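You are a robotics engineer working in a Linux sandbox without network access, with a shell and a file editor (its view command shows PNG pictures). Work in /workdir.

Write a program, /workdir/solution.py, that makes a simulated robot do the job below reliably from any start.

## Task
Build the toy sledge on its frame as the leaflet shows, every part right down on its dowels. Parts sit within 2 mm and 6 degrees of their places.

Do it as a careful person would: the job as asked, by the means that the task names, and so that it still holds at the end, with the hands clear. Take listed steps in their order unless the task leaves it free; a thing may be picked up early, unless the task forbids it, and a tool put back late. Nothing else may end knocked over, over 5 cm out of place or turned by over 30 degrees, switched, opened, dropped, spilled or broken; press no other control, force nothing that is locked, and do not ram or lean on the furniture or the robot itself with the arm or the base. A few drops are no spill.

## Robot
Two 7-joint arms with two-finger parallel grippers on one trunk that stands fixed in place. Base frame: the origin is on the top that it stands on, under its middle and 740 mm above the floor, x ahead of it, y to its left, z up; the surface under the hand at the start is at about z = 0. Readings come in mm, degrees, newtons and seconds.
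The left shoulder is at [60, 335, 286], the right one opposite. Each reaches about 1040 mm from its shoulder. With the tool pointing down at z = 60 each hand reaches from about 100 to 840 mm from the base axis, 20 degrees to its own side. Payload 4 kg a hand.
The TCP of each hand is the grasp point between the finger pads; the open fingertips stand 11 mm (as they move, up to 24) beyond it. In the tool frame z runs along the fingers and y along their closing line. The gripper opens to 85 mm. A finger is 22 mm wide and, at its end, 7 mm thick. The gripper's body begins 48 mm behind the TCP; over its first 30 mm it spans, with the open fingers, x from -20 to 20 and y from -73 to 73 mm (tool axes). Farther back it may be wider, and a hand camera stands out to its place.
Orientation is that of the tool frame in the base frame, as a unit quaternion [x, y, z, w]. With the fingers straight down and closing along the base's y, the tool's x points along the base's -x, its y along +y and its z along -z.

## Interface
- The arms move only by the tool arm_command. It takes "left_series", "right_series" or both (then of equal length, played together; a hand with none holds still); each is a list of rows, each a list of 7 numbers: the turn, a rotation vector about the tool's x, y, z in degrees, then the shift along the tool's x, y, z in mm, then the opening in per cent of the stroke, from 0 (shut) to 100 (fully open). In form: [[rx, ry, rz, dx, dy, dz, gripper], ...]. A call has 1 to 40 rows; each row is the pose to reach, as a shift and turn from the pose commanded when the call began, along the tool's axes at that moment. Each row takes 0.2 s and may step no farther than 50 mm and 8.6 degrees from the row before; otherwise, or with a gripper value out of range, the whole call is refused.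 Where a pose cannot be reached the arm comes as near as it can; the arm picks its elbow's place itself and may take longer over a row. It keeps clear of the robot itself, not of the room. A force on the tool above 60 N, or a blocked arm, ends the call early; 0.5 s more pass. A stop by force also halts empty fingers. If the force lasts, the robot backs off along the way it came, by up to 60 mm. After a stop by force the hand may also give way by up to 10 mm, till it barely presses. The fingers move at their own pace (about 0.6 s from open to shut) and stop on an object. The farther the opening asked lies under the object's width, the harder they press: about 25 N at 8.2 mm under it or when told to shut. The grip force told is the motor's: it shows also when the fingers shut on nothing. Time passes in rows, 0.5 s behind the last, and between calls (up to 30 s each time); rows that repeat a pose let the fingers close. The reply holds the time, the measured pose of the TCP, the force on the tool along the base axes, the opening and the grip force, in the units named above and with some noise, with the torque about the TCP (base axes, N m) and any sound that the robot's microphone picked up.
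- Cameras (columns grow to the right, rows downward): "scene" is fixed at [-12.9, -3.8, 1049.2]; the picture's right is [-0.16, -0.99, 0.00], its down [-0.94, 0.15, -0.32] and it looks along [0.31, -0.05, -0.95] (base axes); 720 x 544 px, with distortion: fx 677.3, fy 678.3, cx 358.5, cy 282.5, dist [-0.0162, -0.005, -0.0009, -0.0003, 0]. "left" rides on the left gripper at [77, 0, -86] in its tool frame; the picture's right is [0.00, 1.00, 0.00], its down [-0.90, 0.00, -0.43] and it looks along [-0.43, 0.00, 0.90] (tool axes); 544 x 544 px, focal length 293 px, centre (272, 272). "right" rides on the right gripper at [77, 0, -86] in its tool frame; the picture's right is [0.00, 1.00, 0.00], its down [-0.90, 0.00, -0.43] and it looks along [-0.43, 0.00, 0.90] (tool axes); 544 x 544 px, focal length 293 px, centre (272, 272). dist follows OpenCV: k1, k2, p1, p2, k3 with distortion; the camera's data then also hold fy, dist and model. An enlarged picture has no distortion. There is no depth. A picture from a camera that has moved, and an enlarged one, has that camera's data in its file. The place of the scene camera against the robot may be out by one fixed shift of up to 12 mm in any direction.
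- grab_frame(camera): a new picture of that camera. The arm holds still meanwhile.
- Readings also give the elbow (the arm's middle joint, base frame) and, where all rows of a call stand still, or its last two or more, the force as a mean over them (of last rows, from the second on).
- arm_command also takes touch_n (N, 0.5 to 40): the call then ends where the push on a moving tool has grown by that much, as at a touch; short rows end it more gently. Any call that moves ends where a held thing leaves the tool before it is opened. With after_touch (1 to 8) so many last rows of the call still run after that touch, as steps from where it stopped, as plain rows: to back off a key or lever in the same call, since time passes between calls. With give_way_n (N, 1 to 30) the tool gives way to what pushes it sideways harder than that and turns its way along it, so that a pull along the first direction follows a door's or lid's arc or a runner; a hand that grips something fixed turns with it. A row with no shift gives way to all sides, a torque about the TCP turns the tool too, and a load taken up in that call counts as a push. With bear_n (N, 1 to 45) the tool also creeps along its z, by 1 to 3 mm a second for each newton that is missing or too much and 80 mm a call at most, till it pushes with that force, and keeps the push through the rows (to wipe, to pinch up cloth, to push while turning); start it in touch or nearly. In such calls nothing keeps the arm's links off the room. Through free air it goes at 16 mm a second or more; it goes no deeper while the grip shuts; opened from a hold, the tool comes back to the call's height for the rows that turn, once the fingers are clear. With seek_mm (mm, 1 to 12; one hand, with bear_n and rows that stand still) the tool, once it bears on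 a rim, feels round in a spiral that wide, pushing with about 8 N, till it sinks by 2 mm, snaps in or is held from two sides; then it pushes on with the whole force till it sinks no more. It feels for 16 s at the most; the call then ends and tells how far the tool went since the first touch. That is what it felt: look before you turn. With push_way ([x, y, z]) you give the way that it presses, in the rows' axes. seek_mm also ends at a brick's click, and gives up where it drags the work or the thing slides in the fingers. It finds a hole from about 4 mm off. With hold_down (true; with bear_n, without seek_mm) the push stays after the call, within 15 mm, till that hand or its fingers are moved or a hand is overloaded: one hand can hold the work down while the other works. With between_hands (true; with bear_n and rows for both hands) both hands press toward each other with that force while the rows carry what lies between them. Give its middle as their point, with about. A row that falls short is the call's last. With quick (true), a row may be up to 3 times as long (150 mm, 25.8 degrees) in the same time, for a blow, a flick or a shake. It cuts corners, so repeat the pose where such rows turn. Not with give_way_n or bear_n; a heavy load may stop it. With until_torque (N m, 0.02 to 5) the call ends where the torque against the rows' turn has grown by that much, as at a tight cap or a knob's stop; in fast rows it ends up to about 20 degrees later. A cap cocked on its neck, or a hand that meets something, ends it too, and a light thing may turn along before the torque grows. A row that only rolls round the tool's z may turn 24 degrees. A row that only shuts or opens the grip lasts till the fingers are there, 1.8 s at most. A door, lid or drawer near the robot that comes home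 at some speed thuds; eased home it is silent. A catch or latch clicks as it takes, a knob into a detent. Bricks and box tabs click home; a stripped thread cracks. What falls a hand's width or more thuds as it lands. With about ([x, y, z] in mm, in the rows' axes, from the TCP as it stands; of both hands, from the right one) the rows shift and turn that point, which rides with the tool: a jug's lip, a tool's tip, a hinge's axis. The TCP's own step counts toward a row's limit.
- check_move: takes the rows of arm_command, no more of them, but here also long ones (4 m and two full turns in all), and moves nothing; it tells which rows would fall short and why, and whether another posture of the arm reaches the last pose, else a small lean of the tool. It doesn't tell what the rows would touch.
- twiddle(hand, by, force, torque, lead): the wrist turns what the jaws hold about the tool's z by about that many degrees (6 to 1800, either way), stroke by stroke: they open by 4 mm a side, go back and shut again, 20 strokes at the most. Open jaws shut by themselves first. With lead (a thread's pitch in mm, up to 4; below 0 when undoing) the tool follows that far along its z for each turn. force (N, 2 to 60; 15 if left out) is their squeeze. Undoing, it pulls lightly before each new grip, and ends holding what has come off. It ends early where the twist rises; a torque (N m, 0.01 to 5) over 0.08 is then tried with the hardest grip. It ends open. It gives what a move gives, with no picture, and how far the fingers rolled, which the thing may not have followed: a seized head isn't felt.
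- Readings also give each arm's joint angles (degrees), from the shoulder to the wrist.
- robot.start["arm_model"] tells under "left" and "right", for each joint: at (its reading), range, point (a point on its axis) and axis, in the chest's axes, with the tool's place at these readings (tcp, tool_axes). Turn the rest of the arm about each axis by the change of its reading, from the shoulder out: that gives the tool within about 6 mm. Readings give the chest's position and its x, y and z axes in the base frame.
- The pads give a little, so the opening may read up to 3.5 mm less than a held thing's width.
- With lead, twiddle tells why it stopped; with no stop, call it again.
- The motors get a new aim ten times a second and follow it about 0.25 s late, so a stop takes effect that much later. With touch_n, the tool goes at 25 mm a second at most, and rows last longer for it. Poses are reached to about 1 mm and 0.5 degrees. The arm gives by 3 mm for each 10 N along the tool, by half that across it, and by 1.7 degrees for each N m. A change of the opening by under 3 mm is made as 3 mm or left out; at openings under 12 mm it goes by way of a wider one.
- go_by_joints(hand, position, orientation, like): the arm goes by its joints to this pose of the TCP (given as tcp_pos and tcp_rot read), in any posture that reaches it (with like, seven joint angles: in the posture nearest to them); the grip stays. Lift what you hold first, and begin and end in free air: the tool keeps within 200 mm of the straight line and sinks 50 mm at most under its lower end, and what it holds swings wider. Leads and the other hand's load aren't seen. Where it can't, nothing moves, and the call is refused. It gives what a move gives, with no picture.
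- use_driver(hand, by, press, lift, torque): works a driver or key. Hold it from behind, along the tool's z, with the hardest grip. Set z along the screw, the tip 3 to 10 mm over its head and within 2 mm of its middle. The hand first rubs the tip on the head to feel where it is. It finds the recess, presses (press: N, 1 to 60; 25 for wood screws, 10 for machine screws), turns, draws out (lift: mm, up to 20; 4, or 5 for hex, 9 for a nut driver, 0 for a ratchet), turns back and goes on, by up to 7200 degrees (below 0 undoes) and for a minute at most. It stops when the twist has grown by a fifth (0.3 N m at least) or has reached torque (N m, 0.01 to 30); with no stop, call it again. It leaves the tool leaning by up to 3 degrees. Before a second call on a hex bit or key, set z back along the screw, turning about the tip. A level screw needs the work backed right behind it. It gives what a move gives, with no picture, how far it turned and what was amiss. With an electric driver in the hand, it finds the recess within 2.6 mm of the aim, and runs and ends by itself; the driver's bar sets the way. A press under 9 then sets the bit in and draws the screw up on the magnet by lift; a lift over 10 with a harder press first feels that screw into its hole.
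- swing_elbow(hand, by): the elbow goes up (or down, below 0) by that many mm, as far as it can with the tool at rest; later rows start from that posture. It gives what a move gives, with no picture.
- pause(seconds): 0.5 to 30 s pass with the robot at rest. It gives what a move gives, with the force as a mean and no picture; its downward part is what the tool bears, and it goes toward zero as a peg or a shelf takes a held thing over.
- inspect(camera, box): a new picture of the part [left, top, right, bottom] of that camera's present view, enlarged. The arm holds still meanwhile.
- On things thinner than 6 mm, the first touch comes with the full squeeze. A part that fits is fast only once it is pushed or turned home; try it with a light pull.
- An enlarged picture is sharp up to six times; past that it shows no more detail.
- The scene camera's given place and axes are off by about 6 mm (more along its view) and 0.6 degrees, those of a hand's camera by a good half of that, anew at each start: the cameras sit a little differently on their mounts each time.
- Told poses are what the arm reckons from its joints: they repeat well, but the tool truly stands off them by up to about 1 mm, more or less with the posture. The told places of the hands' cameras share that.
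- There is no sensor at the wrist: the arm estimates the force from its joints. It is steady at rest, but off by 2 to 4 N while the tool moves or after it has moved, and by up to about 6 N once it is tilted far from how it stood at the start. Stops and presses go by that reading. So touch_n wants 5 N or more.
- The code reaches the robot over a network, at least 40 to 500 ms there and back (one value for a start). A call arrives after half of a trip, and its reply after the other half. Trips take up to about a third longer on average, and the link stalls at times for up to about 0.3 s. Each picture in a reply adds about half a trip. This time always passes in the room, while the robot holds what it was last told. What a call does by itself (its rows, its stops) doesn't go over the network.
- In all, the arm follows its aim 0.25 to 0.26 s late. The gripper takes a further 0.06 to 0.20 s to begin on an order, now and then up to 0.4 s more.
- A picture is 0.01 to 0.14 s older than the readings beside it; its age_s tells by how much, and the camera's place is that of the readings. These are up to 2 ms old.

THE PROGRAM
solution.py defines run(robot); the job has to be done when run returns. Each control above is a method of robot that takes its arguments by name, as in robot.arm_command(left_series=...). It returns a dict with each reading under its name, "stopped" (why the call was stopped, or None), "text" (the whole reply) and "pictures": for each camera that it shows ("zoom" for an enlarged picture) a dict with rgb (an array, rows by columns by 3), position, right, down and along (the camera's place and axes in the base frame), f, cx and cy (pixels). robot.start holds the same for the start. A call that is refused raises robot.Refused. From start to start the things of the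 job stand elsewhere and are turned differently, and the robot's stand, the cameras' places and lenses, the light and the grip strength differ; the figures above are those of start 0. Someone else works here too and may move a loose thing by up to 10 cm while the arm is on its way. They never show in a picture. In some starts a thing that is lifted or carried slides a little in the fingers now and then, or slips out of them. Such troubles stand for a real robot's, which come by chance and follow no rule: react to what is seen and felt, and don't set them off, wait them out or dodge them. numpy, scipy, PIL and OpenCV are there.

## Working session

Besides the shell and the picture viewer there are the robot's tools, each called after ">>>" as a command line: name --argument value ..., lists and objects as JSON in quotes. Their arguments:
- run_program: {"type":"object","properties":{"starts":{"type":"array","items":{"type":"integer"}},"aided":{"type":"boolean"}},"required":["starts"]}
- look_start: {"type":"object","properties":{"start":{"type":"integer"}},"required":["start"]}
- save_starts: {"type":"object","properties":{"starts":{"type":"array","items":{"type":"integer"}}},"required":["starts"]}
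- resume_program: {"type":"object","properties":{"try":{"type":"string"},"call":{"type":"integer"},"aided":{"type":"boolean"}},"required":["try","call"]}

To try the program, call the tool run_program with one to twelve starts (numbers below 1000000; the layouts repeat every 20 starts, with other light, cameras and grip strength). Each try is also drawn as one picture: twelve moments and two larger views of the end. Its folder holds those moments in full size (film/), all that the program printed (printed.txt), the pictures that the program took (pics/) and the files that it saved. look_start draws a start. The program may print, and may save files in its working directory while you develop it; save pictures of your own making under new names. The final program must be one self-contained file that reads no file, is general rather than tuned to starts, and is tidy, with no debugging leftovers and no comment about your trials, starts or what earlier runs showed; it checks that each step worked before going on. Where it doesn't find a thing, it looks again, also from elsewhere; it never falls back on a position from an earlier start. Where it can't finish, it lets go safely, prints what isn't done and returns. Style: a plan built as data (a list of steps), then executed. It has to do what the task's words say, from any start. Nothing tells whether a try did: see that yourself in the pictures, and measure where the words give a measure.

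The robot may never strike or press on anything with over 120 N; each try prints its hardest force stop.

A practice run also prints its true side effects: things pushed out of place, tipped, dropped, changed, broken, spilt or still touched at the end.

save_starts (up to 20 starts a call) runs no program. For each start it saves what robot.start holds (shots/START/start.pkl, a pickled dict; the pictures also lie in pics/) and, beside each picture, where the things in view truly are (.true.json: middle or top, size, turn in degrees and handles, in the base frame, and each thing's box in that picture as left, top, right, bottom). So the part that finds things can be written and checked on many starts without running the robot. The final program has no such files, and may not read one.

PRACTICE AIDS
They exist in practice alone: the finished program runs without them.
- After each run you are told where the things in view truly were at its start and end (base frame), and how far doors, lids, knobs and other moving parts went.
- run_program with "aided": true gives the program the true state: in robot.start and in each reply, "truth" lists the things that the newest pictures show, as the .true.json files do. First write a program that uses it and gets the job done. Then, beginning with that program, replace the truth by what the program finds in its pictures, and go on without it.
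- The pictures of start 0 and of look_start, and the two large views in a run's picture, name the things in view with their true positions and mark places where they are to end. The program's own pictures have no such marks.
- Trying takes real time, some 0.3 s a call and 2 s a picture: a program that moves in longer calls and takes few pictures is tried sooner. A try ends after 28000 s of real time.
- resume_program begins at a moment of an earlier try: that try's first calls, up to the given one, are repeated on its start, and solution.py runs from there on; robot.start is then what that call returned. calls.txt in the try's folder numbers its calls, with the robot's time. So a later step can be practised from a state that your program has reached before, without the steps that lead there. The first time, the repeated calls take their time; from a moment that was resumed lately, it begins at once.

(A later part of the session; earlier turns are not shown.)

>>> run_program --starts '[51,52,54,55,56,57]'

```text
start 51: the program ran to its end; ended at 792 s after 345 calls; force stops 0; side effects: none; picture: runs/021_start51/film.png
truly, at the start (base frame, mm): deck slat middle [293.0, 347.0, 14.0], turned 97.0 degrees; deck slat middle [229.0, 286.0, 14.0], turned -90.0 degrees; deck slat middle [345.0, 286.0, 14.0], turned -90.0 degrees; turned post middle [224.0, -174.0, 39.0], turned -90.0 degrees; turned post middle [186.0, -217.0, 39.0], turned -180.0 degrees; turned post middle [127.0, -239.0, 30.0], turned 142.0 degrees; turned post middle [171.0, -393.0, 30.0], turned -158.0 degrees; side rail middle [306.0, -279.0, 14.0], turned -90.0 degrees; side rail middle [443.0, -289.0, 14.0], turned -178.0 degrees; back rest middle [470.0, 347.0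, 30.0], turned 103.0 degrees; glitter knob middle [442.0, -376.0, 19.0], turned 129.0 degrees; glitter knob middle [318.0, -157.0, 19.0], turned -115.0 degrees; sledge frame middle [364.0, 14.0, 45.0], turned -90.0 degrees; sledge kit board middle [314.0, 16.0, 9.0], turned -90.0 degrees; sledge leaflet middle [611.0, 60.0, 133.0], turned -89.0 degrees
truly, at the end (base frame, mm): deck slat middle [364.0, 26.0, 62.0], turned 90.0 degrees; deck slat middle [328.0, 26.0, 62.0], turned -90.0 degrees; deck slat middle [400.0, 27.0, 62.0], turned -90.0 degrees; turned post middle [400.0, 83.0, 96.0], turned -149.0 degrees; turned post middle [328.0, 82.0, 96.0], turned -149.0 degrees; turned post middle [329.0, -29.0, 96.0], turned 53.0 degrees; turned post middle [401.0, -29.0, 96.0], turned 172.0 degrees; side rail middle [328.0, 26.0, 112.0], turned -90.0 degrees; side rail middle [400.0, 27.0, 112.0], turned -90.0 degrees; back rest middle [364.0, 82.0, 137.0], turned 0.0 degrees; glitter knob middle [401.0, -29.0, 127.0], turned 130.0 degrees; glitter knob middle [328.0, -29.0, 127.0], turned -107.0 degrees; green t-shirt middle [333.0, 553.0, 32.0], its own corners (two of the hem, then the upper outer ends) [[328.0, 632.0, 1.0], [337.0, 560.0, 1.0], [235.0, 504.0, 1.0], [410.0, 608.0, 1.0]], the middle of its top edge [311.0, 469.0, 5.0], 20% lying open; red velvet cloth middle [298.0, -506.0, 20.0], its own corners [[366.0, -557.0, 2.0], [326.0, -465.0, 0.0], [299.0, -395.0, 0.0], [231.0, -496.0, 2.0]], 17% lying open
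fit the rear right post: the right arm did not get where it was sent (stopped in row 7 (right hand): the held thing left the tool; the commanded pose is now the measured one)
The sledge is built.

start 52: the program ran to its end; ended at 821 s after 354 calls; force stops 0; side effects: none; picture: runs/021_start52/film.png
truly, at the start (base frame, mm): deck slat middle [337.0, 236.0, 14.0], turned -90.0 degrees; deck slat middle [273.0, 256.0, 14.0], turned 83.0 degrees; deck slat middle [395.0, 236.0, 14.0], turned -90.0 degrees; turned post middle [208.0, -192.0, 39.0], turned -48.0 degrees; turned post middle [294.0, -369.0, 39.0], turned -4.0 degrees; turned post middle [201.0, -245.0, 39.0], turned 140.0 degrees; turned post middle [241.0, -310.0, 39.0], turned 20.0 degrees; side rail middle [318.0, -340.0, 14.0], turned 179.0 degrees; side rail middle [344.0, -255.0, 14.0], turned -30.0 degrees; back rest middle [483.0, 188.0, 30.0], turned -79.0 degrees; glitter knob middle [335.0, -399.0, 19.0], turned -32.0 degrees; glitter knob middle [526.0, -276.0, 19.0], turned -165.0 degrees; sledge leaflet middle [661.0, 77.0, 133.0], turned -91.0 degrees; sledge frame middle [414.0, -36.0, 45.0], turned -90.0 degrees; sledge kit board middle [364.0, -34.0, 9.0], turned -90.0 degrees; green t-shirt middle [383.0, 503.0, 32.0], its own corners (two of the hem, then the upper outer ends) [[378.0, 582.0, 1.0], [387.0, 510.0, 1.0], [285.0, 454.0, 1.0], [460.0, 558.0, 1.0]], the middle of its top edge [361.0, 419.0, 5.0], 20% lying open
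truly, at the end (base frame, mm): deck slat middle [415.0, -23.0, 62.0], turned -90.0 degrees; deck slat middle [379.0, -23.0, 62.0], turned 90.0 degrees; deck slat middle [451.0, -23.0, 62.0], turned -90.0 degrees; turned post middle [379.0, 33.0, 96.0], turned -107.0 degrees; turned post middle [451.0, 33.0, 96.0], turned -19.0 degrees; turned post middle [379.0, -79.0, 96.0], turned -146.0 degrees; turned post middle [451.0, -79.0, 96.0], turned -24.0 degrees; side rail middle [379.0, -23.0, 112.0], turned -90.0 degrees; side rail middle [451.0, -23.0, 112.0], turned -90.0 degrees; back rest middle [414.0, 33.0, 137.0], turned 180.0 degrees; glitter knob middle [379.0, -79.0, 127.0], turned 43.0 degrees; glitter knob middle [450.0, -80.0, 127.0], turned 180.0 degrees; green t-shirt middle [383.0, 503.0, 32.0], its own corners (two of the hem, then the upper outer ends) [[378.0, 582.0, 1.0], [387.0, 510.0, 1.0], [285.0, 454.0, 1.0], [460.0, 558.0, 1.0]], the middle of its top edge [361.0, 419.0, 5.0], 20% lying open; red velvet cloth middle [348.0, -556.0, 20.0], its own corners [[416.0, -607.0, 2.0], [376.0, -515.0, 0.0], [349.0, -445.0, 0.0], [281.0, -546.0, 2.0]], 17% lying open
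fit the left slat: it is no longer where it was
The sledge is built.

start 54: the program ran to its end; ended at 874 s after 350 calls; force stops 0; side effects: none; picture: runs/021_start54/film.png
truly, at the start (base frame, mm): deck slat middle [291.0, 213.0, 14.0], turned 83.0 degrees; deck slat middle [193.0, 105.0, 14.0], turned 109.0 degrees; deck slat middle [345.0, 186.0, 14.0], turned -90.0 degrees; turned post middle [158.0, -283.0, 39.0], turned 178.0 degrees; turned post middle [28.0, -404.0, 30.0], turned 99.0 degrees; turned post middle [184.0, -447.0, 39.0], turned 69.0 degrees; turned post middle [238.0, -322.0, 39.0], turned -103.0 degrees; side rail middle [280.0, -375.0, 14.0], turned -93.0 degrees; side rail middle [373.0, -324.0, 14.0], turned 93.0 degrees; back rest middle [450.0, 269.0, 30.0], turned 119.0 degrees; glitter knob middle [455.0, -378.0, 19.0], turned -60.0 degrees; glitter knob middle [436.0, -461.0, 19.0], turned 174.0 degrees; sledge leaflet middle [613.0, -88.0, 133.0], turned -91.0 degrees; sledge frame middle [364.0, -86.0, 45.0], turned -90.0 degrees; sledge kit board middle [314.0, -84.0, 9.0], turned -90.0 degrees; red velvet cloth middle [298.0, -606.0, 20.0], its own corners [[366.0, -657.0, 2.0], [326.0, -565.0, 0.0], [299.0, -495.0, 0.0], [231.0, -596.0, 2.0]], 17% lying open
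truly, at the end (base frame, mm): deck slat middle [365.0, -75.0, 62.0], turned 90.0 degrees; deck slat middle [329.0, -75.0, 62.0], turned 90.0 degrees; deck slat middle [401.0, -75.0, 62.0], turned -90.0 degrees; turned post middle [400.0, -131.0, 96.0], turned 102.0 degrees; turned post middle [329.0, -131.0, 96.0], turned -157.0 degrees; turned post middle [329.0, -19.0, 96.0], turned 39.0 degrees; turned post middle [400.0, -19.0, 96.0], turned -133.0 degrees; side rail middle [329.0, -75.0, 112.0], turned 90.0 degrees; side rail middle [401.0, -75.0, 112.0], turned 90.0 degrees; back rest middle [365.0, -19.0, 137.0], turned 0.0 degrees; glitter knob middle [400.0, -130.0, 127.0], turned -61.0 degrees; glitter knob middle [329.0, -131.0, 127.0], turned -157.0 degrees; green t-shirt middle [333.0, 453.0, 32.0], its own corners (two of the hem, then the upper outer ends) [[328.0, 532.0, 1.0], [337.0, 460.0, 1.0], [235.0, 404.0, 1.0], [410.0, 508.0, 1.0]], the middle of its top edge [311.0, 369.0, 5.0], 20% lying open; red velvet cloth middle [298.0, -606.0, 20.0], its own corners [[366.0, -657.0, 2.0], [326.0, -565.0, 0.0], [299.0, -495.0, 0.0], [231.0, -596.0, 2.0]], 17% lying open; sledge frame middle [364.0, -86.0, 45.0], turned -90.0 degrees; sledge kit board middle [314.0, -84.0, 9.0], turned -90.0 degrees
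fit the right rail: the right arm did not get where it was sent (stopped in row 8 (right hand): the held thing left the tool; the commanded pose is now the measured one)
The sledge is built.

start 55: the program ran to its end; ended at 903 s after 352 calls; force stops 0; side effects: none; picture: runs/021_start55/film.png
truly, at the start (base frame, mm): deck slat middle [287.0, 286.0, 14.0], turned -90.0 degrees; deck slat middle [218.0, 204.0, 14.0], turned -93.0 degrees; deck slat middle [362.0, 318.0, 14.0], turned -84.0 degrees; turned post middle [218.0, -137.0, 39.0], turned 81.0 degrees; turned post middle [178.0, -216.0, 39.0], turned 110.0 degrees; turned post middle [169.0, -268.0, 39.0], turned 123.0 degrees; turned post middle [114.0, -196.0, 30.0], turned -155.0 degrees; side rail middle [320.0, -152.0, 14.0], turned 177.0 degrees; side rail middle [361.0, -266.0, 14.0], turned -102.0 degrees; back rest middle [460.0, 365.0, 30.0], turned -169.0 degrees; glitter knob middle [274.0, -277.0, 19.0], turned 97.0 degrees; glitter knob middle [465.0, -252.0, 19.0], turned 57.0 degrees; sledge frame middle [364.0, 14.0, 45.0], turned -90.0 degrees; sledge kit board middle [314.0, 16.0, 9.0], turned -90.0 degrees; sledge leaflet middle [607.0, -51.0, 133.0], turned -88.0 degrees; green t-shirt middle [333.0, 553.0, 32.0], its own corners (two of the hem, then the upper outer ends) [[329.0, 632.0, 1.0], [337.0, 560.0, 1.0], [235.0, 504.0, 1.0], [410.0, 608.0, 1.0]], the middle of its top edge [311.0, 469.0, 5.0], 20% lying open
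truly, at the end (base frame, mm): deck slat middle [365.0, 27.0, 62.0], turned -90.0 degrees; deck slat middle [329.0, 27.0, 62.0], turned -90.0 degrees; deck slat middle [401.0, 27.0, 62.0], turned -90.0 degrees; turned post middle [401.0, 83.0, 96.0], turned 21.0 degrees; turned post middle [329.0, 83.0, 96.0], turned 80.0 degrees; turned post middle [329.0, -29.0, 96.0], turned -147.0 degrees; turned post middle [401.0, -29.0, 96.0], turned -96.0 degrees; side rail middle [328.0, 27.0, 112.0], turned -90.0 degrees; side rail middle [401.0, 27.0, 112.0], turned -90.0 degrees; back rest middle [365.0, 83.0, 137.0], turned -180.0 degrees; glitter knob middle [329.0, -29.0, 127.0], turned 32.0 degrees; glitter knob middle [401.0, -29.0, 127.0], turned 41.0 degrees; green t-shirt middle [333.0, 553.0, 32.0], its own corners (two of the hem, then the upper outer ends) [[329.0, 632.0, 1.0], [337.0, 560.0, 1.0], [235.0, 504.0, 1.0], [410.0, 608.0, 1.0]], the middle of its top edge [311.0, 469.0, 5.0], 20% lying open; red velvet cloth middle [298.0, -506.0, 20.0], its own corners [[365.0, -557.0, 2.0], [326.0, -465.0, 0.0], [299.0, -395.0, 0.0], [231.0, -496.0, 2.0]], 17% lying open
fit the right knob: the fingers did not close on it
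The sledge is built.

start 56: the program ran to its end; ended at 1001 s after 373 calls; force stops 0; side effects: none; picture: runs/021_start56/film.png
truly, at the start (base frame, mm): deck slat middle [287.0, 286.0, 14.0], turned -90.0 degrees; deck slat middle [145.0, 214.0, 12.0], turned -83.0 degrees; deck slat middle [345.0, 286.0, 14.0], turned -90.0 degrees; turned post middle [131.0, -177.0, 30.0], turned 70.0 degrees; turned post middle [133.0, -402.0, 30.0], turned -87.0 degrees; turned post middle [53.0, -239.0, 30.0], turned 61.0 degrees; turned post middle [92.0, -216.0, 30.0], turned -31.0 degrees; side rail middle [277.0, -308.0, 14.0], turned -139.0 degrees; side rail middle [374.0, -246.0, 14.0], turned 75.0 degrees; back rest middle [413.0, 345.0, 30.0], turned -67.0 degrees; glitter knob middle [280.0, -124.0, 19.0], turned 109.0 degrees; glitter knob middle [454.0, -339.0, 19.0], turned -161.0 degrees; sledge frame middle [364.0, 14.0, 45.0], turned -90.0 degrees; green t-shirt middle [333.0, 553.0, 32.0], its own corners (two of the hem, then the upper outer ends) [[329.0, 632.0, 1.0], [337.0, 560.0, 1.0], [235.0, 504.0, 1.0], [410.0, 608.0, 1.0]], the middle of its top edge [311.0, 469.0, 5.0], 20% lying open; sledge leaflet middle [612.0, 50.0, 133.0], turned -90.0 degrees; sledge kit board middle [314.0, 16.0, 9.0], turned -90.0 degrees
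truly, at the end (base frame, mm): deck slat middle [364.0, 26.0, 62.0], turned -90.0 degrees; deck slat middle [328.0, 26.0, 62.0], turned 90.0 degrees; deck slat middle [400.0, 26.0, 62.0], turned -90.0 degrees; turned post middle [400.0, 82.0, 96.0], turned -18.0 degrees; turned post middle [328.0, 82.0, 96.0], turned 78.0 degrees; turned post middle [328.0, -30.0, 96.0], turned 115.0 degrees; turned post middle [400.0, -30.0, 96.0], turned 14.0 degrees; side rail middle [328.0, 26.0, 112.0], turned -90.0 degrees; side rail middle [400.0, 26.0, 112.0], turned 90.0 degrees; back rest middle [364.0, 82.0, 137.0], turned -180.0 degrees; glitter knob middle [328.0, -29.0, 127.0], turned 22.0 degrees; glitter knob middle [400.0, -30.0, 127.0], turned -175.0 degrees; green t-shirt middle [333.0, 553.0, 32.0], its own corners (two of the hem, then the upper outer ends) [[329.0, 632.0, 1.0], [337.0, 560.0, 1.0], [235.0, 504.0, 1.0], [410.0, 608.0, 1.0]], the middle of its top edge [311.0, 469.0, 5.0], 20% lying open; red velvet cloth middle [298.0, -506.0, 20.0], its own corners [[365.0, -557.0, 2.0], [326.0, -465.0, 0.0], [299.0, -395.0, 0.0], [231.0, -496.0, 2.0]], 17% lying open
fit the front right post: the right arm found no clear way
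The sledge is built.

start 57: the program ran to its end; ended at 1039 s after 435 calls; force stops 0; side effects: none; picture: runs/021_start57/film.png
truly, at the start (base frame, mm): deck slat middle [337.0, 236.0, 14.0], turned -90.0 degrees; deck slat middle [272.0, 204.0, 14.0], turned 85.0 degrees; deck slat middle [526.0, 285.0, 14.0], turned 115.0 degrees; turned post middle [273.0, -206.0, 39.0], turned 31.0 degrees; turned post middle [132.0, -368.0, 30.0], turned 139.0 degrees; turned post middle [227.0, -316.0, 39.0], turned 117.0 degrees; turned post middle [234.0, -365.0, 39.0], turned -29.0 degrees; side rail middle [354.0, -304.0, 14.0], turned -90.0 degrees; side rail middle [409.0, -304.0, 14.0], turned -90.0 degrees; back rest middle [434.0, 264.0, 30.0], turned -95.0 degrees; glitter knob middle [498.0, -295.0, 19.0], turned -128.0 degrees; glitter knob middle [527.0, -394.0, 19.0], turned 178.0 degrees; sledge leaflet middle [660.0, -49.0, 133.0], turned -91.0 degrees; sledge frame middle [414.0, -36.0, 45.0], turned -90.0 degrees; sledge kit board middle [364.0, -34.0, 9.0], turned -90.0 degrees; red velvet cloth middle [348.0, -556.0, 20.0], its own corners [[416.0, -607.0, 2.0], [376.0, -515.0, 0.0], [349.0, -445.0, 0.0], [281.0, -546.0, 2.0]], 17% lying open
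truly, at the end (base frame, mm): deck slat middle [414.0, -24.0, 62.0], turned 90.0 degrees; deck slat middle [450.0, -23.0, 62.0], turned 90.0 degrees; deck slat middle [378.0, -23.0, 62.0], turned -90.0 degrees; turned post middle [450.0, 33.0, 96.0], turned -28.0 degrees; turned post middle [378.0, -79.0, 96.0], turned 154.0 degrees; turned post middle [450.0, -79.0, 96.0], turned -139.0 degrees; turned post middle [378.0, 32.0, 96.0], turned -44.0 degrees; side rail middle [378.0, -23.0, 112.0], turned -90.0 degrees; side rail middle [450.0, -23.0, 112.0], turned -90.0 degrees; back rest middle [414.0, 33.0, 137.0], turned -180.0 degrees; glitter knob middle [451.0, -79.0, 127.0], turned -108.0 degrees; glitter knob middle [378.0, -79.0, 127.0], turned 179.0 degrees; green t-shirt middle [383.0, 503.0, 32.0], its own corners (two of the hem, then the upper outer ends) [[378.0, 582.0, 1.0], [387.0, 510.0, 1.0], [285.0, 454.0, 1.0], [460.0, 558.0, 1.0]], the middle of its top edge [361.0, 419.0, 5.0], 20% lying open; red velvet cloth middle [348.0, -556.0, 20.0], its own corners [[416.0, -607.0, 2.0], [376.0, -515.0, 0.0], [349.0, -445.0, 0.0], [281.0, -546.0, 2.0]], 17% lying open
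fit the middle slat: it is not on its dowels
The sledge is built.
```

```bash
cd /workdir; ls runs/021_start57 | head; ls runs/021_start57/pics | wc -l; sed -n 30,125p runs/021_start57/calls.txt | cut -c1-170
```

```text
calls.txt
film
film.png
pics
printed.txt
solution.py
252
30 86.9 s arm_command
31 87.0 s grab_frame
32 97.4 s arm_command
33 101.3 s arm_command
34 101.4 s inspect
35 109.3 s arm_command
36 109.4 s inspect
37 114.5 s arm_command
38 114.6 s inspect
39 115.6 s arm_command
40 115.8 s inspect
41 121.4 s arm_command
42 126.1 s arm_command
43 126.2 s inspect
44 127.3 s arm_command
45 127.4 s inspect
46 131.1 s arm_command
47 133.6 s arm_command
48 134.4 s arm_command
49 135.7 s arm_command
50 136.7 s arm_command
51 140.5 s arm_command
52 140.6 s inspect
53 142.3 s arm_command
54 142.4 s inspect
55 144.0 s arm_command
56 144.8 s arm_command
57 146.8 s arm_command
58 147.6 s arm_command
59 148.4 s arm_command
60 148.5 s inspect
61 150.4 s arm_command
62 150.5 s inspect
63 152.1 s arm_command
64 152.2 s inspect
65 153.7 s arm_command
66 154.5 s arm_command
67 156.6 s arm_command
68 157.4 s arm_command
69 158.2 s arm_command
70 158.3 s inspect
71 160.3 s arm_command
72 160.4 s inspect
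73 162.2 s arm_command
74 162.3 s inspect
75 163.9 s arm_command
76 164.7 s arm_command
77 166.8 s arm_command
78 167.6 s arm_command
79 168.4 s arm_command
80 168.5 s inspect
81 170.5 s arm_command
82 172.2 s arm_command
83 174.2 s arm_command
84 174.3 s inspect
85 181.0 s arm_command
86 181.1 s inspect
87 185.3 s arm_command
88 185.4 s inspect
89 187.9 s arm_command
90 190.1 s arm_command
91 190.3 s inspect
92 196.6 s arm_command
93 196.7 s inspect
94 201.2 s arm_command
95 201.3 s inspect
96 206.0 s arm_command
97 206.1 s inspect
98 233.4 s arm_command
99 233.5 s inspect
100 238.7 s arm_command
101 238.8 s inspect
102 255.9 s arm_command
103 261.4 s arm_command
104 261.5 s inspect
105 262.6 s arm_command
106 262.7 s inspect
107 276.9 s arm_command
108 279.0 s arm_command
109 280.2 s arm_command
110 281.7 s arm_command
111 288.6 s arm_command
112 288.7 s inspect
113 290.0 s arm_command
114 292.0 s arm_command
115 293.1 s arm_command
116 294.7 s arm_command
117 330.5 s arm_command
118 330.6 s inspect
119 331.8 s arm_command
120 331.9 s inspect
121 337.1 s arm_command
122 337.2 s inspect
123 338.4 s arm_command
124 338.6 s inspect
125 342.3 s arm_command
```

View /workdir/runs/021_start57/film.png

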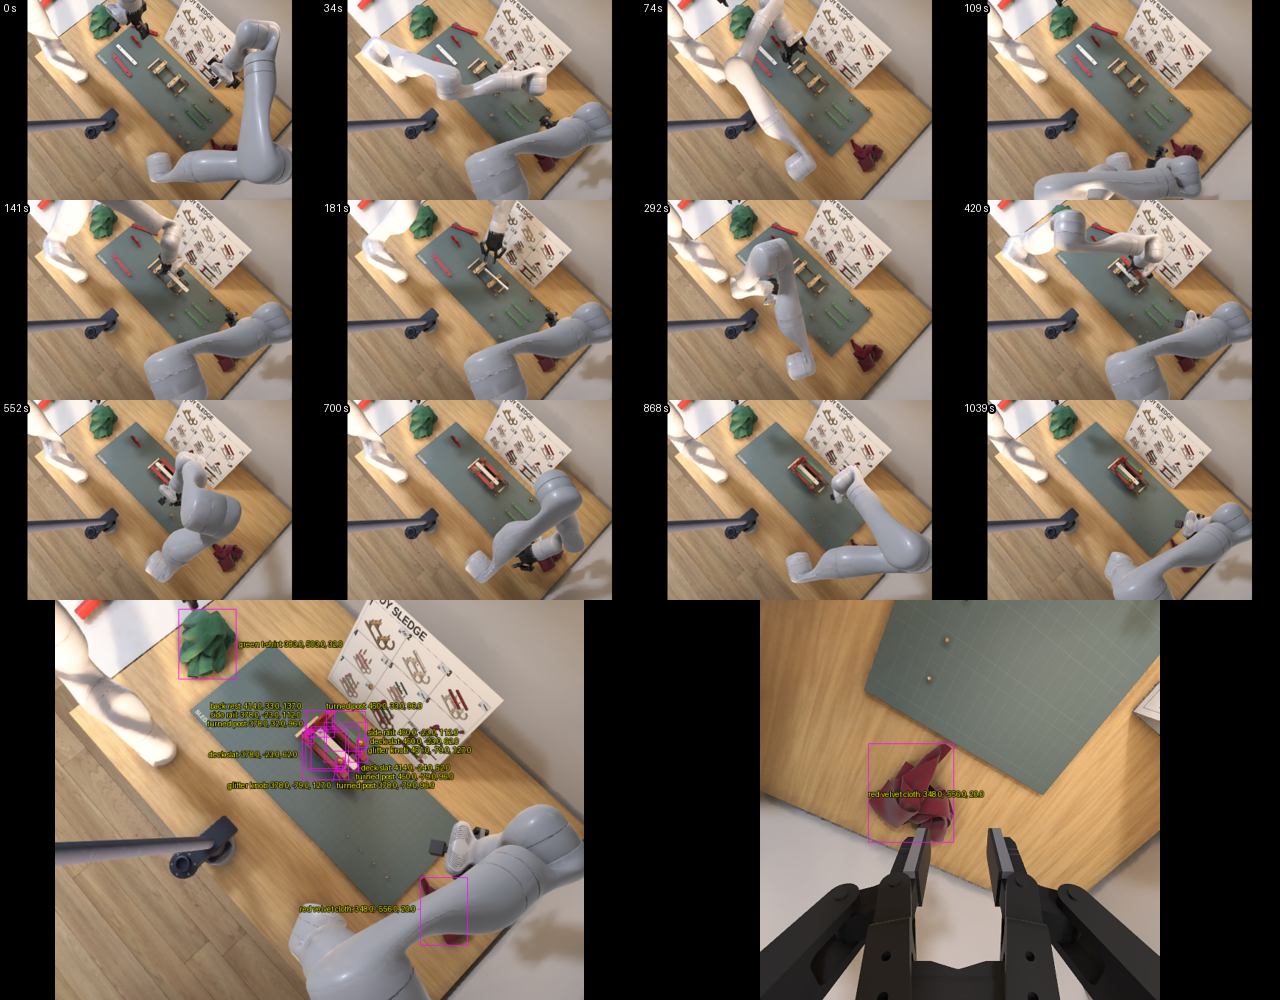

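```bash
cd /workdir && ls runs/021_start57/pics | grep png | sed -n 1,45p | tr '\n' ' '; python3 - <<'E'
from PIL import Image,ImageDraw
import glob,os
fs=sorted(glob.glob('/workdir/runs/021_start57/pics/*.png'))
sel=fs[17:33]
W=400; im=Image.new('RGB',(W*4,W*4))
for k,f in enumerate(sel):
    p=Image.open(f).convert('RGB').resize((W,W)); ImageDraw.Draw(p).text((4,4),os.path.basename(f),fill=(255,255,0)); im.paste(p,((k%4)*W,(k//4)*W))
im.save('/workdir/tmp/v.png')
E
```

```text
000_left.png 000_right.png 000_scene.png 007_zoom.png 010_zoom.png 012_zoom.png 015_zoom.png 024_zoom.png 026_zoom.png 029_zoom.png 031_zoom.png 037_right.png 041_left.png 045_zoom.png 048_zoom.png 050_zoom.png 053_zoom.png 057_zoom.png 059_zoom.png 067_zoom.png 070_zoom.png 077_zoom.png 079_zoom.png 081_zoom.png 088_zoom.png 090_zoom.png 092_zoom.png 099_zoom.png 103_zoom.png 106_zoom.png 108_zoom.png 111_zoom.png 114_zoom.png 116_zoom.png 118_zoom.png 121_zoom.png 123_zoom.png 127_zoom.png 129_zoom.png 136_zoom.png 144_zoom.png 146_zoom.png 148_zoom.png 150_zoom.png 157_zoom.png 
```

View /workdir/tmp/v.png

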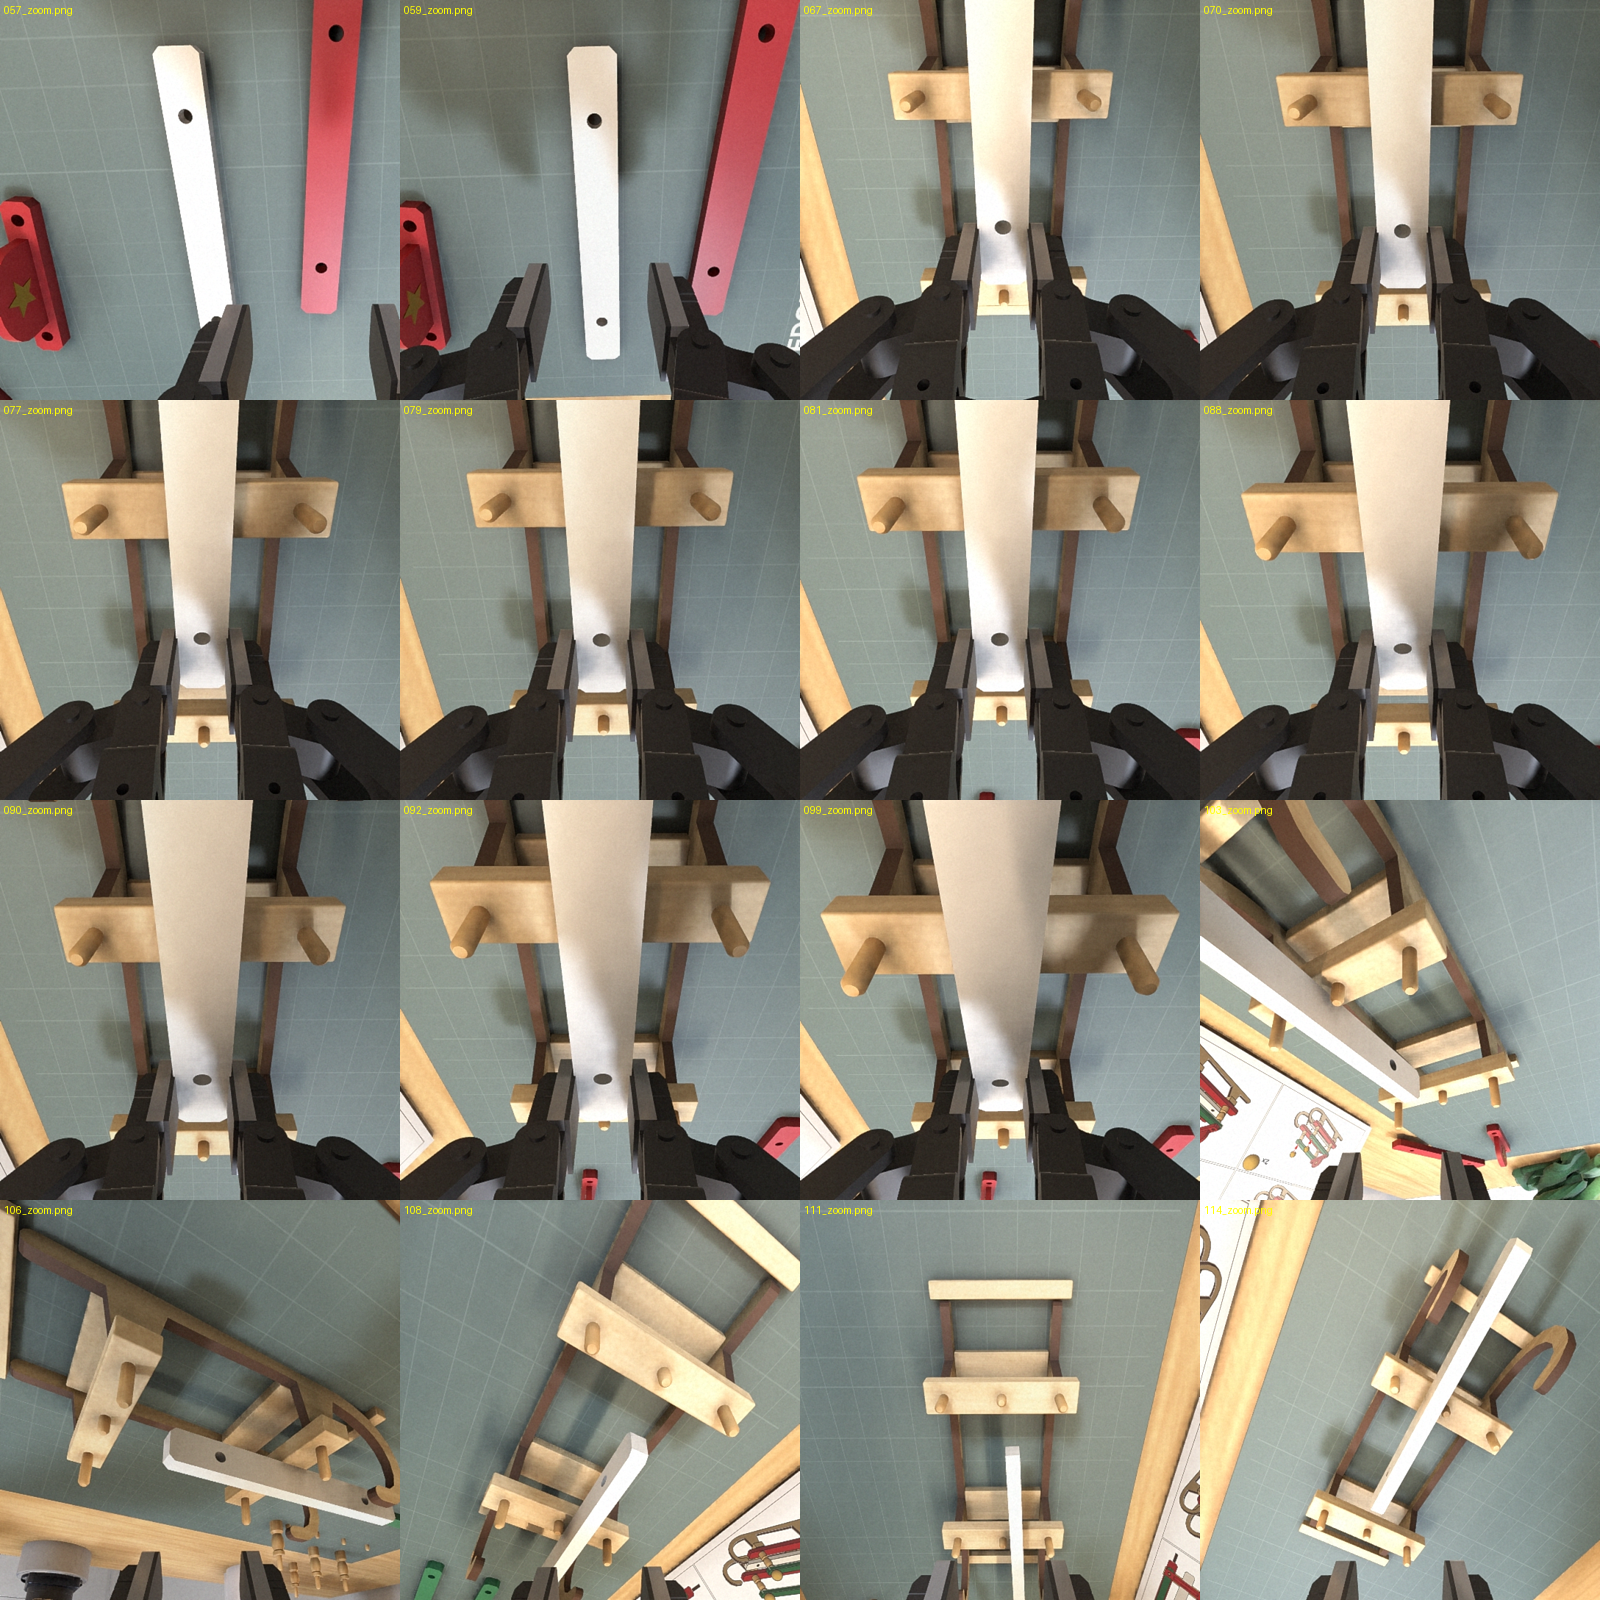

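```bash
cd /workdir && cat src/c_kit.py; cat runs/021_start57/pics/059_zoom.json; echo; cat runs/021_start57/pics/067_zoom.json; echo; cat runs/021_start57/pics/070_zoom.json
```

```text
# ----------------------------------------------------------------------------------------------
# The kit
# ----------------------------------------------------------------------------------------------
# The frame's origin lies midway between its dowels, level with the tops of its two beams, and
# its x points to the curled front.

DOWEL_X, DOWEL_Y = 56.0, 36.0
BAR = 9.0  # thickness of the slats, the rails and the back rest's foot
POST_BODY, POST_LENGTH = 42.0, 60.0
KNOB_RADIUS, KNOB_FLAT = 11.0, 8.5
HOLE_RADIUS = 3.25
BOARD_TOP, BEAM_TOP = 9.0, 57.0


def dowel(foot, top, centre=(0, 0)):
    return turned([(3, foot), (3, top - 1.8), (1.8, top)], centre, 24)


def bar(length, width, hole_x, extra=()):
    """A flat bar with cut corners and two holes, about its middle."""
    outline = [(length / 2, width / 2 - 3), (length / 2 - 3, width / 2)]
    signs = list(itertools.product((-1, 1), repeat=3))
    body = Solid([np.array([x, y, BAR / 2]) * sign for x, y in outline for sign in signs])
    holes = [((x, 0, side * BAR / 2), side * Z, HOLE_RADIUS) for x in (-hole_x, hole_x) for side in (-1, 1)]
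    return Shape([body, *extra], holes)


def back_rest():
    arch = [(26 * np.cos(angle), 18.4 + 18 * np.sin(angle)) for angle in np.linspace(0, np.pi, 13)]
    plate = Solid([(x, y, z) for x, z in arch + [(26, BAR / 2), (-26, BAR / 2)] for y in (-3, 3)])
    return bar(92, 15, DOWEL_Y, [plate])


def post():
    profile = [(7.5, 0), (7.5, 13), (5.1, 16), (7.2, 22), (7.2, 31), (5.2, 36), (7, 38), (7, POST_BODY)]
    solids = [turned(profile[0:3]), turned(profile[2:6]), turned(profile[5:]), dowel(POST_BODY, POST_LENGTH)]
    return Shape(solids, [((0, 0, 0), -Z, HOLE_RADIUS)])


def knob():
    latitudes = np.linspace(-np.arcsin(KNOB_FLAT / KNOB_RADIUS), 1.5, 13)
    profile = [(KNOB_RADIUS * np.cos(angle), KNOB_RADIUS * np.sin(angle)) for angle in latitudes]
    return Shape([turned(profile)], [((0, 0, -KNOB_FLAT), -Z, HOLE_RADIUS)])


def runners():
    """The two runners with their legs and curls, as flat pieces."""
    outer = [(80, -48), (102, -42), (120, -28), (129, -8), (126, 10), (114, 21), (95, 21)]
    inner = [(79, -39), (98, -34), (113, -22), (120, -7), (118, 6), (110, 12), (95, 12)]
    pieces = [outer[i:i + 2] + inner[i:i + 2] for i in range(len(outer) - 1)]
    pieces += [[(-104, -48), (80, -48), (79, -39), (-104, -39)],
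               [(-72, -39), (-42, -39), (-48, -12), (-66, -12)], [(41, -39), (70, -39), (66, -12), (46, -12)]]
    return Shape([Solid([(x, side * y, z) for x, z in piece for y in (33, 39)]) for piece in pieces for side in (-1, 1)])


FRAME = Shape([box((x - 9.9, x + 9.9), (-47.9, 47.9), (-11.6, 0)) for x in (-DOWEL_X, DOWEL_X)]
              + [dowel(0, top, (x, y)) for x in (-DOWEL_X, DOWEL_X) for y, top in ((-DOWEL_Y, 20), (0, 9), (DOWEL_Y, 20))])
RUNNERS = runners()
BEAM = Shape([box((-9.9, 9.9), (-47.9, 47.9), (-11.6, 0))])

# The board's origin is the middle of its top, and its axes are those of the frame in its jig.
FRAME_ON_BOARD = pose_of((-11, 50, BEAM_TOP - BOARD_TOP))
BOARD = Shape([box((-400, 400), (-165, 165), (-BOARD_TOP, 0))], spacing=6)
JIG = Shape([box(xs, (50 - y, 50 + y), (0, 13)) for xs, y in (((-126, -116), 46), ((-82, -52), 33), ((20, 50), 33), ((92, 106), 46))]
            + [dowel(0, 8, (x, -90)) for x in (190, 240, 290, 340)])

# The leaflet's origin is the middle of its lower edge, and it leans back along its x.
LEAFLET = Shape([Solid([(x, y, z) for x, z in ((0, 0), (140, 265), (193, 0)) for y in (-210, 210)])], spacing=6)


@dataclass(eq=False)
class Hold:
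    """A way for the fingers to hold a part, in the part's axes."""
    width: float
    depths: tuple  # how far the fingertips may reach past the point held, the best first
    axis: np.ndarray = None  # the closing line; if None, any line square to the part's z
    points: tuple = ((0, 0, 0),)
    fits: bool = False  # whether the part can be built in by it, not only turned and set down
    cost: float = 0.0
    pitch: float = 0.0  # of the hand, at best
    rolls: bool = False  # whether the part readily turns into line with the pads when it lies
    anyhow: bool = False  # whether any level closing line will do


@dataclass(eq=False)
class Kind:
    """A kind of part. As built, its z points up and its holes open downward."""
    name: str
    shape: Shape
    colour: str
    holds: list  # the best first
    likenesses: list  # the turns that leave it the same; none for a round part
    other_lies: list = field(default_factory=list)  # the turns from upright in which it can also lie
    rightings: tuple = (1, 0.45)  # the shares of the way to upright at which it may be set down
    least: float = 0.22  # the score from which a find is worth a closer look
    sure: float = 0.38  # the score from which it needs none
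    leans: tuple = (9, 4, 2.5)  # by how much it may be turned about its own axes from the lie found
    twists: tuple = (np.eye(4),)  # the moves that hardly change its coarse look
    ball: bool = False  # whether its outline hardly tells how it is turned

    @property
    def round(self):
        return not self.likenesses

    def doubt(self, degrees, mm, axes, pivot=(0, 0, 0)):
        """A pose's covariance for a fit to the part's edges, which leaves a ball turned as it is."""
        return doubt(0.1 if self.ball else degrees, mm, axes, pivot)

    def nearest_likeness(self, pose, other):
        """The pose that leaves the part looking the same and is turned most like the other."""
        if self.round:
            return pose_of(pose[:3, 3], swing(other[:3, 2], pose[:3, 2]) @ other[:3, :3])
        return min((pose @ pose_of(rotation=likeness) for likeness in self.likenesses), key=lambda same: gap_between(same, other)[1])


def bar_holds(length, width):
    middle = [(x, 0, 0) for x in (0, 14, -14, 28, -28)]
    ends = [(side * x, 0, 0) for x in np.linspace(42, length / 2 - 2, 4) for side in (-1, 1)]
    return [Hold(width, (2.5, 0, -1.2), Y, middle, fits=True), Hold(width, (2.5, 0, -1.2), Y, ends), Hold(BAR, (0, -3), Z, middle + ends)]


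def rolls_about(point):
    return tuple(turn_about(np.array(point), turn(X, roll)) for roll in (0, 45, 90, 135))


HALF_TURNS = [np.eye(3), turn(Z, 180), turn(X, 180), turn(Y, 180)]
WHITE_SLAT = Kind("white slat", bar(170, 20, DOWEL_X), "white", bar_holds(170, 20), HALF_TURNS, [turn(X, 90)], twists=rolls_about((0, 0, 0)))
RED_SLAT = replace(WHITE_SLAT, name="red slat", colour="red")
RAIL = replace(WHITE_SLAT, name="side rail", shape=bar(140, 15, DOWEL_X), colour="green", holds=bar_holds(140, 15), least=0.2, sure=0.35)
BACK_REST = Kind("back rest", back_rest(), "red",
                 [Hold(15, (2.5, 0, -1.2), Y, [(x, 0, 0) for x in (0, 12, -12)], fits=True),
                  Hold(15, (2.5, 0, -1.2), Y, [(x, 0, 0) for x in (28, -28, 42, -42)]),
                  Hold(52, (5, 3.5, 2.5), X, [(0, 0, 14)], fits=True, cost=3), Hold(6, (6, 2), Y, [(0, 0, 26)]),
                  Hold(BAR, (3, 0), Z, [(x, 0, 0) for x in (40, -40)])],
                 HALF_TURNS[:2], [turn(X, 98)], rightings=(1, 0.8, 0), twists=rolls_about((0, 0, 16)))
POST = Kind("post", post(), "turned wood",
            [Hold(14.4, (9, 5.5, 3.5), None, [(0, 0, 27)], fits=True, pitch=15, rolls=True),
             Hold(15, (9, 5.5, 3.5, 2), None, [(0, 0, z) for z in (40, 12, 2)], pitch=15, rolls=True),
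             Hold(POST_LENGTH, (5.5, 3.5), Z, [(0, 0, 30)])],
            [], [turn(Y, 90.7)], rightings=(1, 0), least=0.1, sure=0.24, leans=(4, 4, 0.1),
            twists=(np.eye(4), *(turn_about(z * Z, turn(X, 180)) for z in (22, 26.5))))
KNOB = Kind("knob", knob(), "gold",
            [Hold(2 * KNOB_RADIUS, (5.5, 3.5, 2), fits=True, pitch=15), Hold(2 * KNOB_RADIUS, (5.5, 3.5, 2), cost=5, pitch=15, anyhow=True)],
            [], rightings=(1, 0.85, 0.7, 0.55, 0.4), leans=(0.1, 0.1, 0.1), ball=True)
{"position": [335.3, 156.9, 171.1], "right": [-0.9997, 0.0239, 0.0025], "down": [0.0226, 0.9019, 0.4312], "along": [0.008, 0.4312, -0.9022], "f": 476.5, "cx": 278.5, "cy": 306.2, "age_s": 0.029}
{"position": [414.3, -101.5, 197.1], "right": [-1.0, 0.0021, 0.0072], "down": [0.005, 0.9036, 0.4283], "along": [-0.0056, 0.4283, -0.9036], "f": 437.3, "cx": 284.0, "cy": 258.5, "age_s": 0.051}
{"position": [414.1, -102.5, 183.5], "right": [-1.0, 0.0025, 0.0041], "down": [0.0041, 0.8944, 0.4474], "along": [-0.0025, 0.4474, -0.8944], "f": 436.1, "cx": 283.2, "cy": 263.8, "age_s": 0.025}
```

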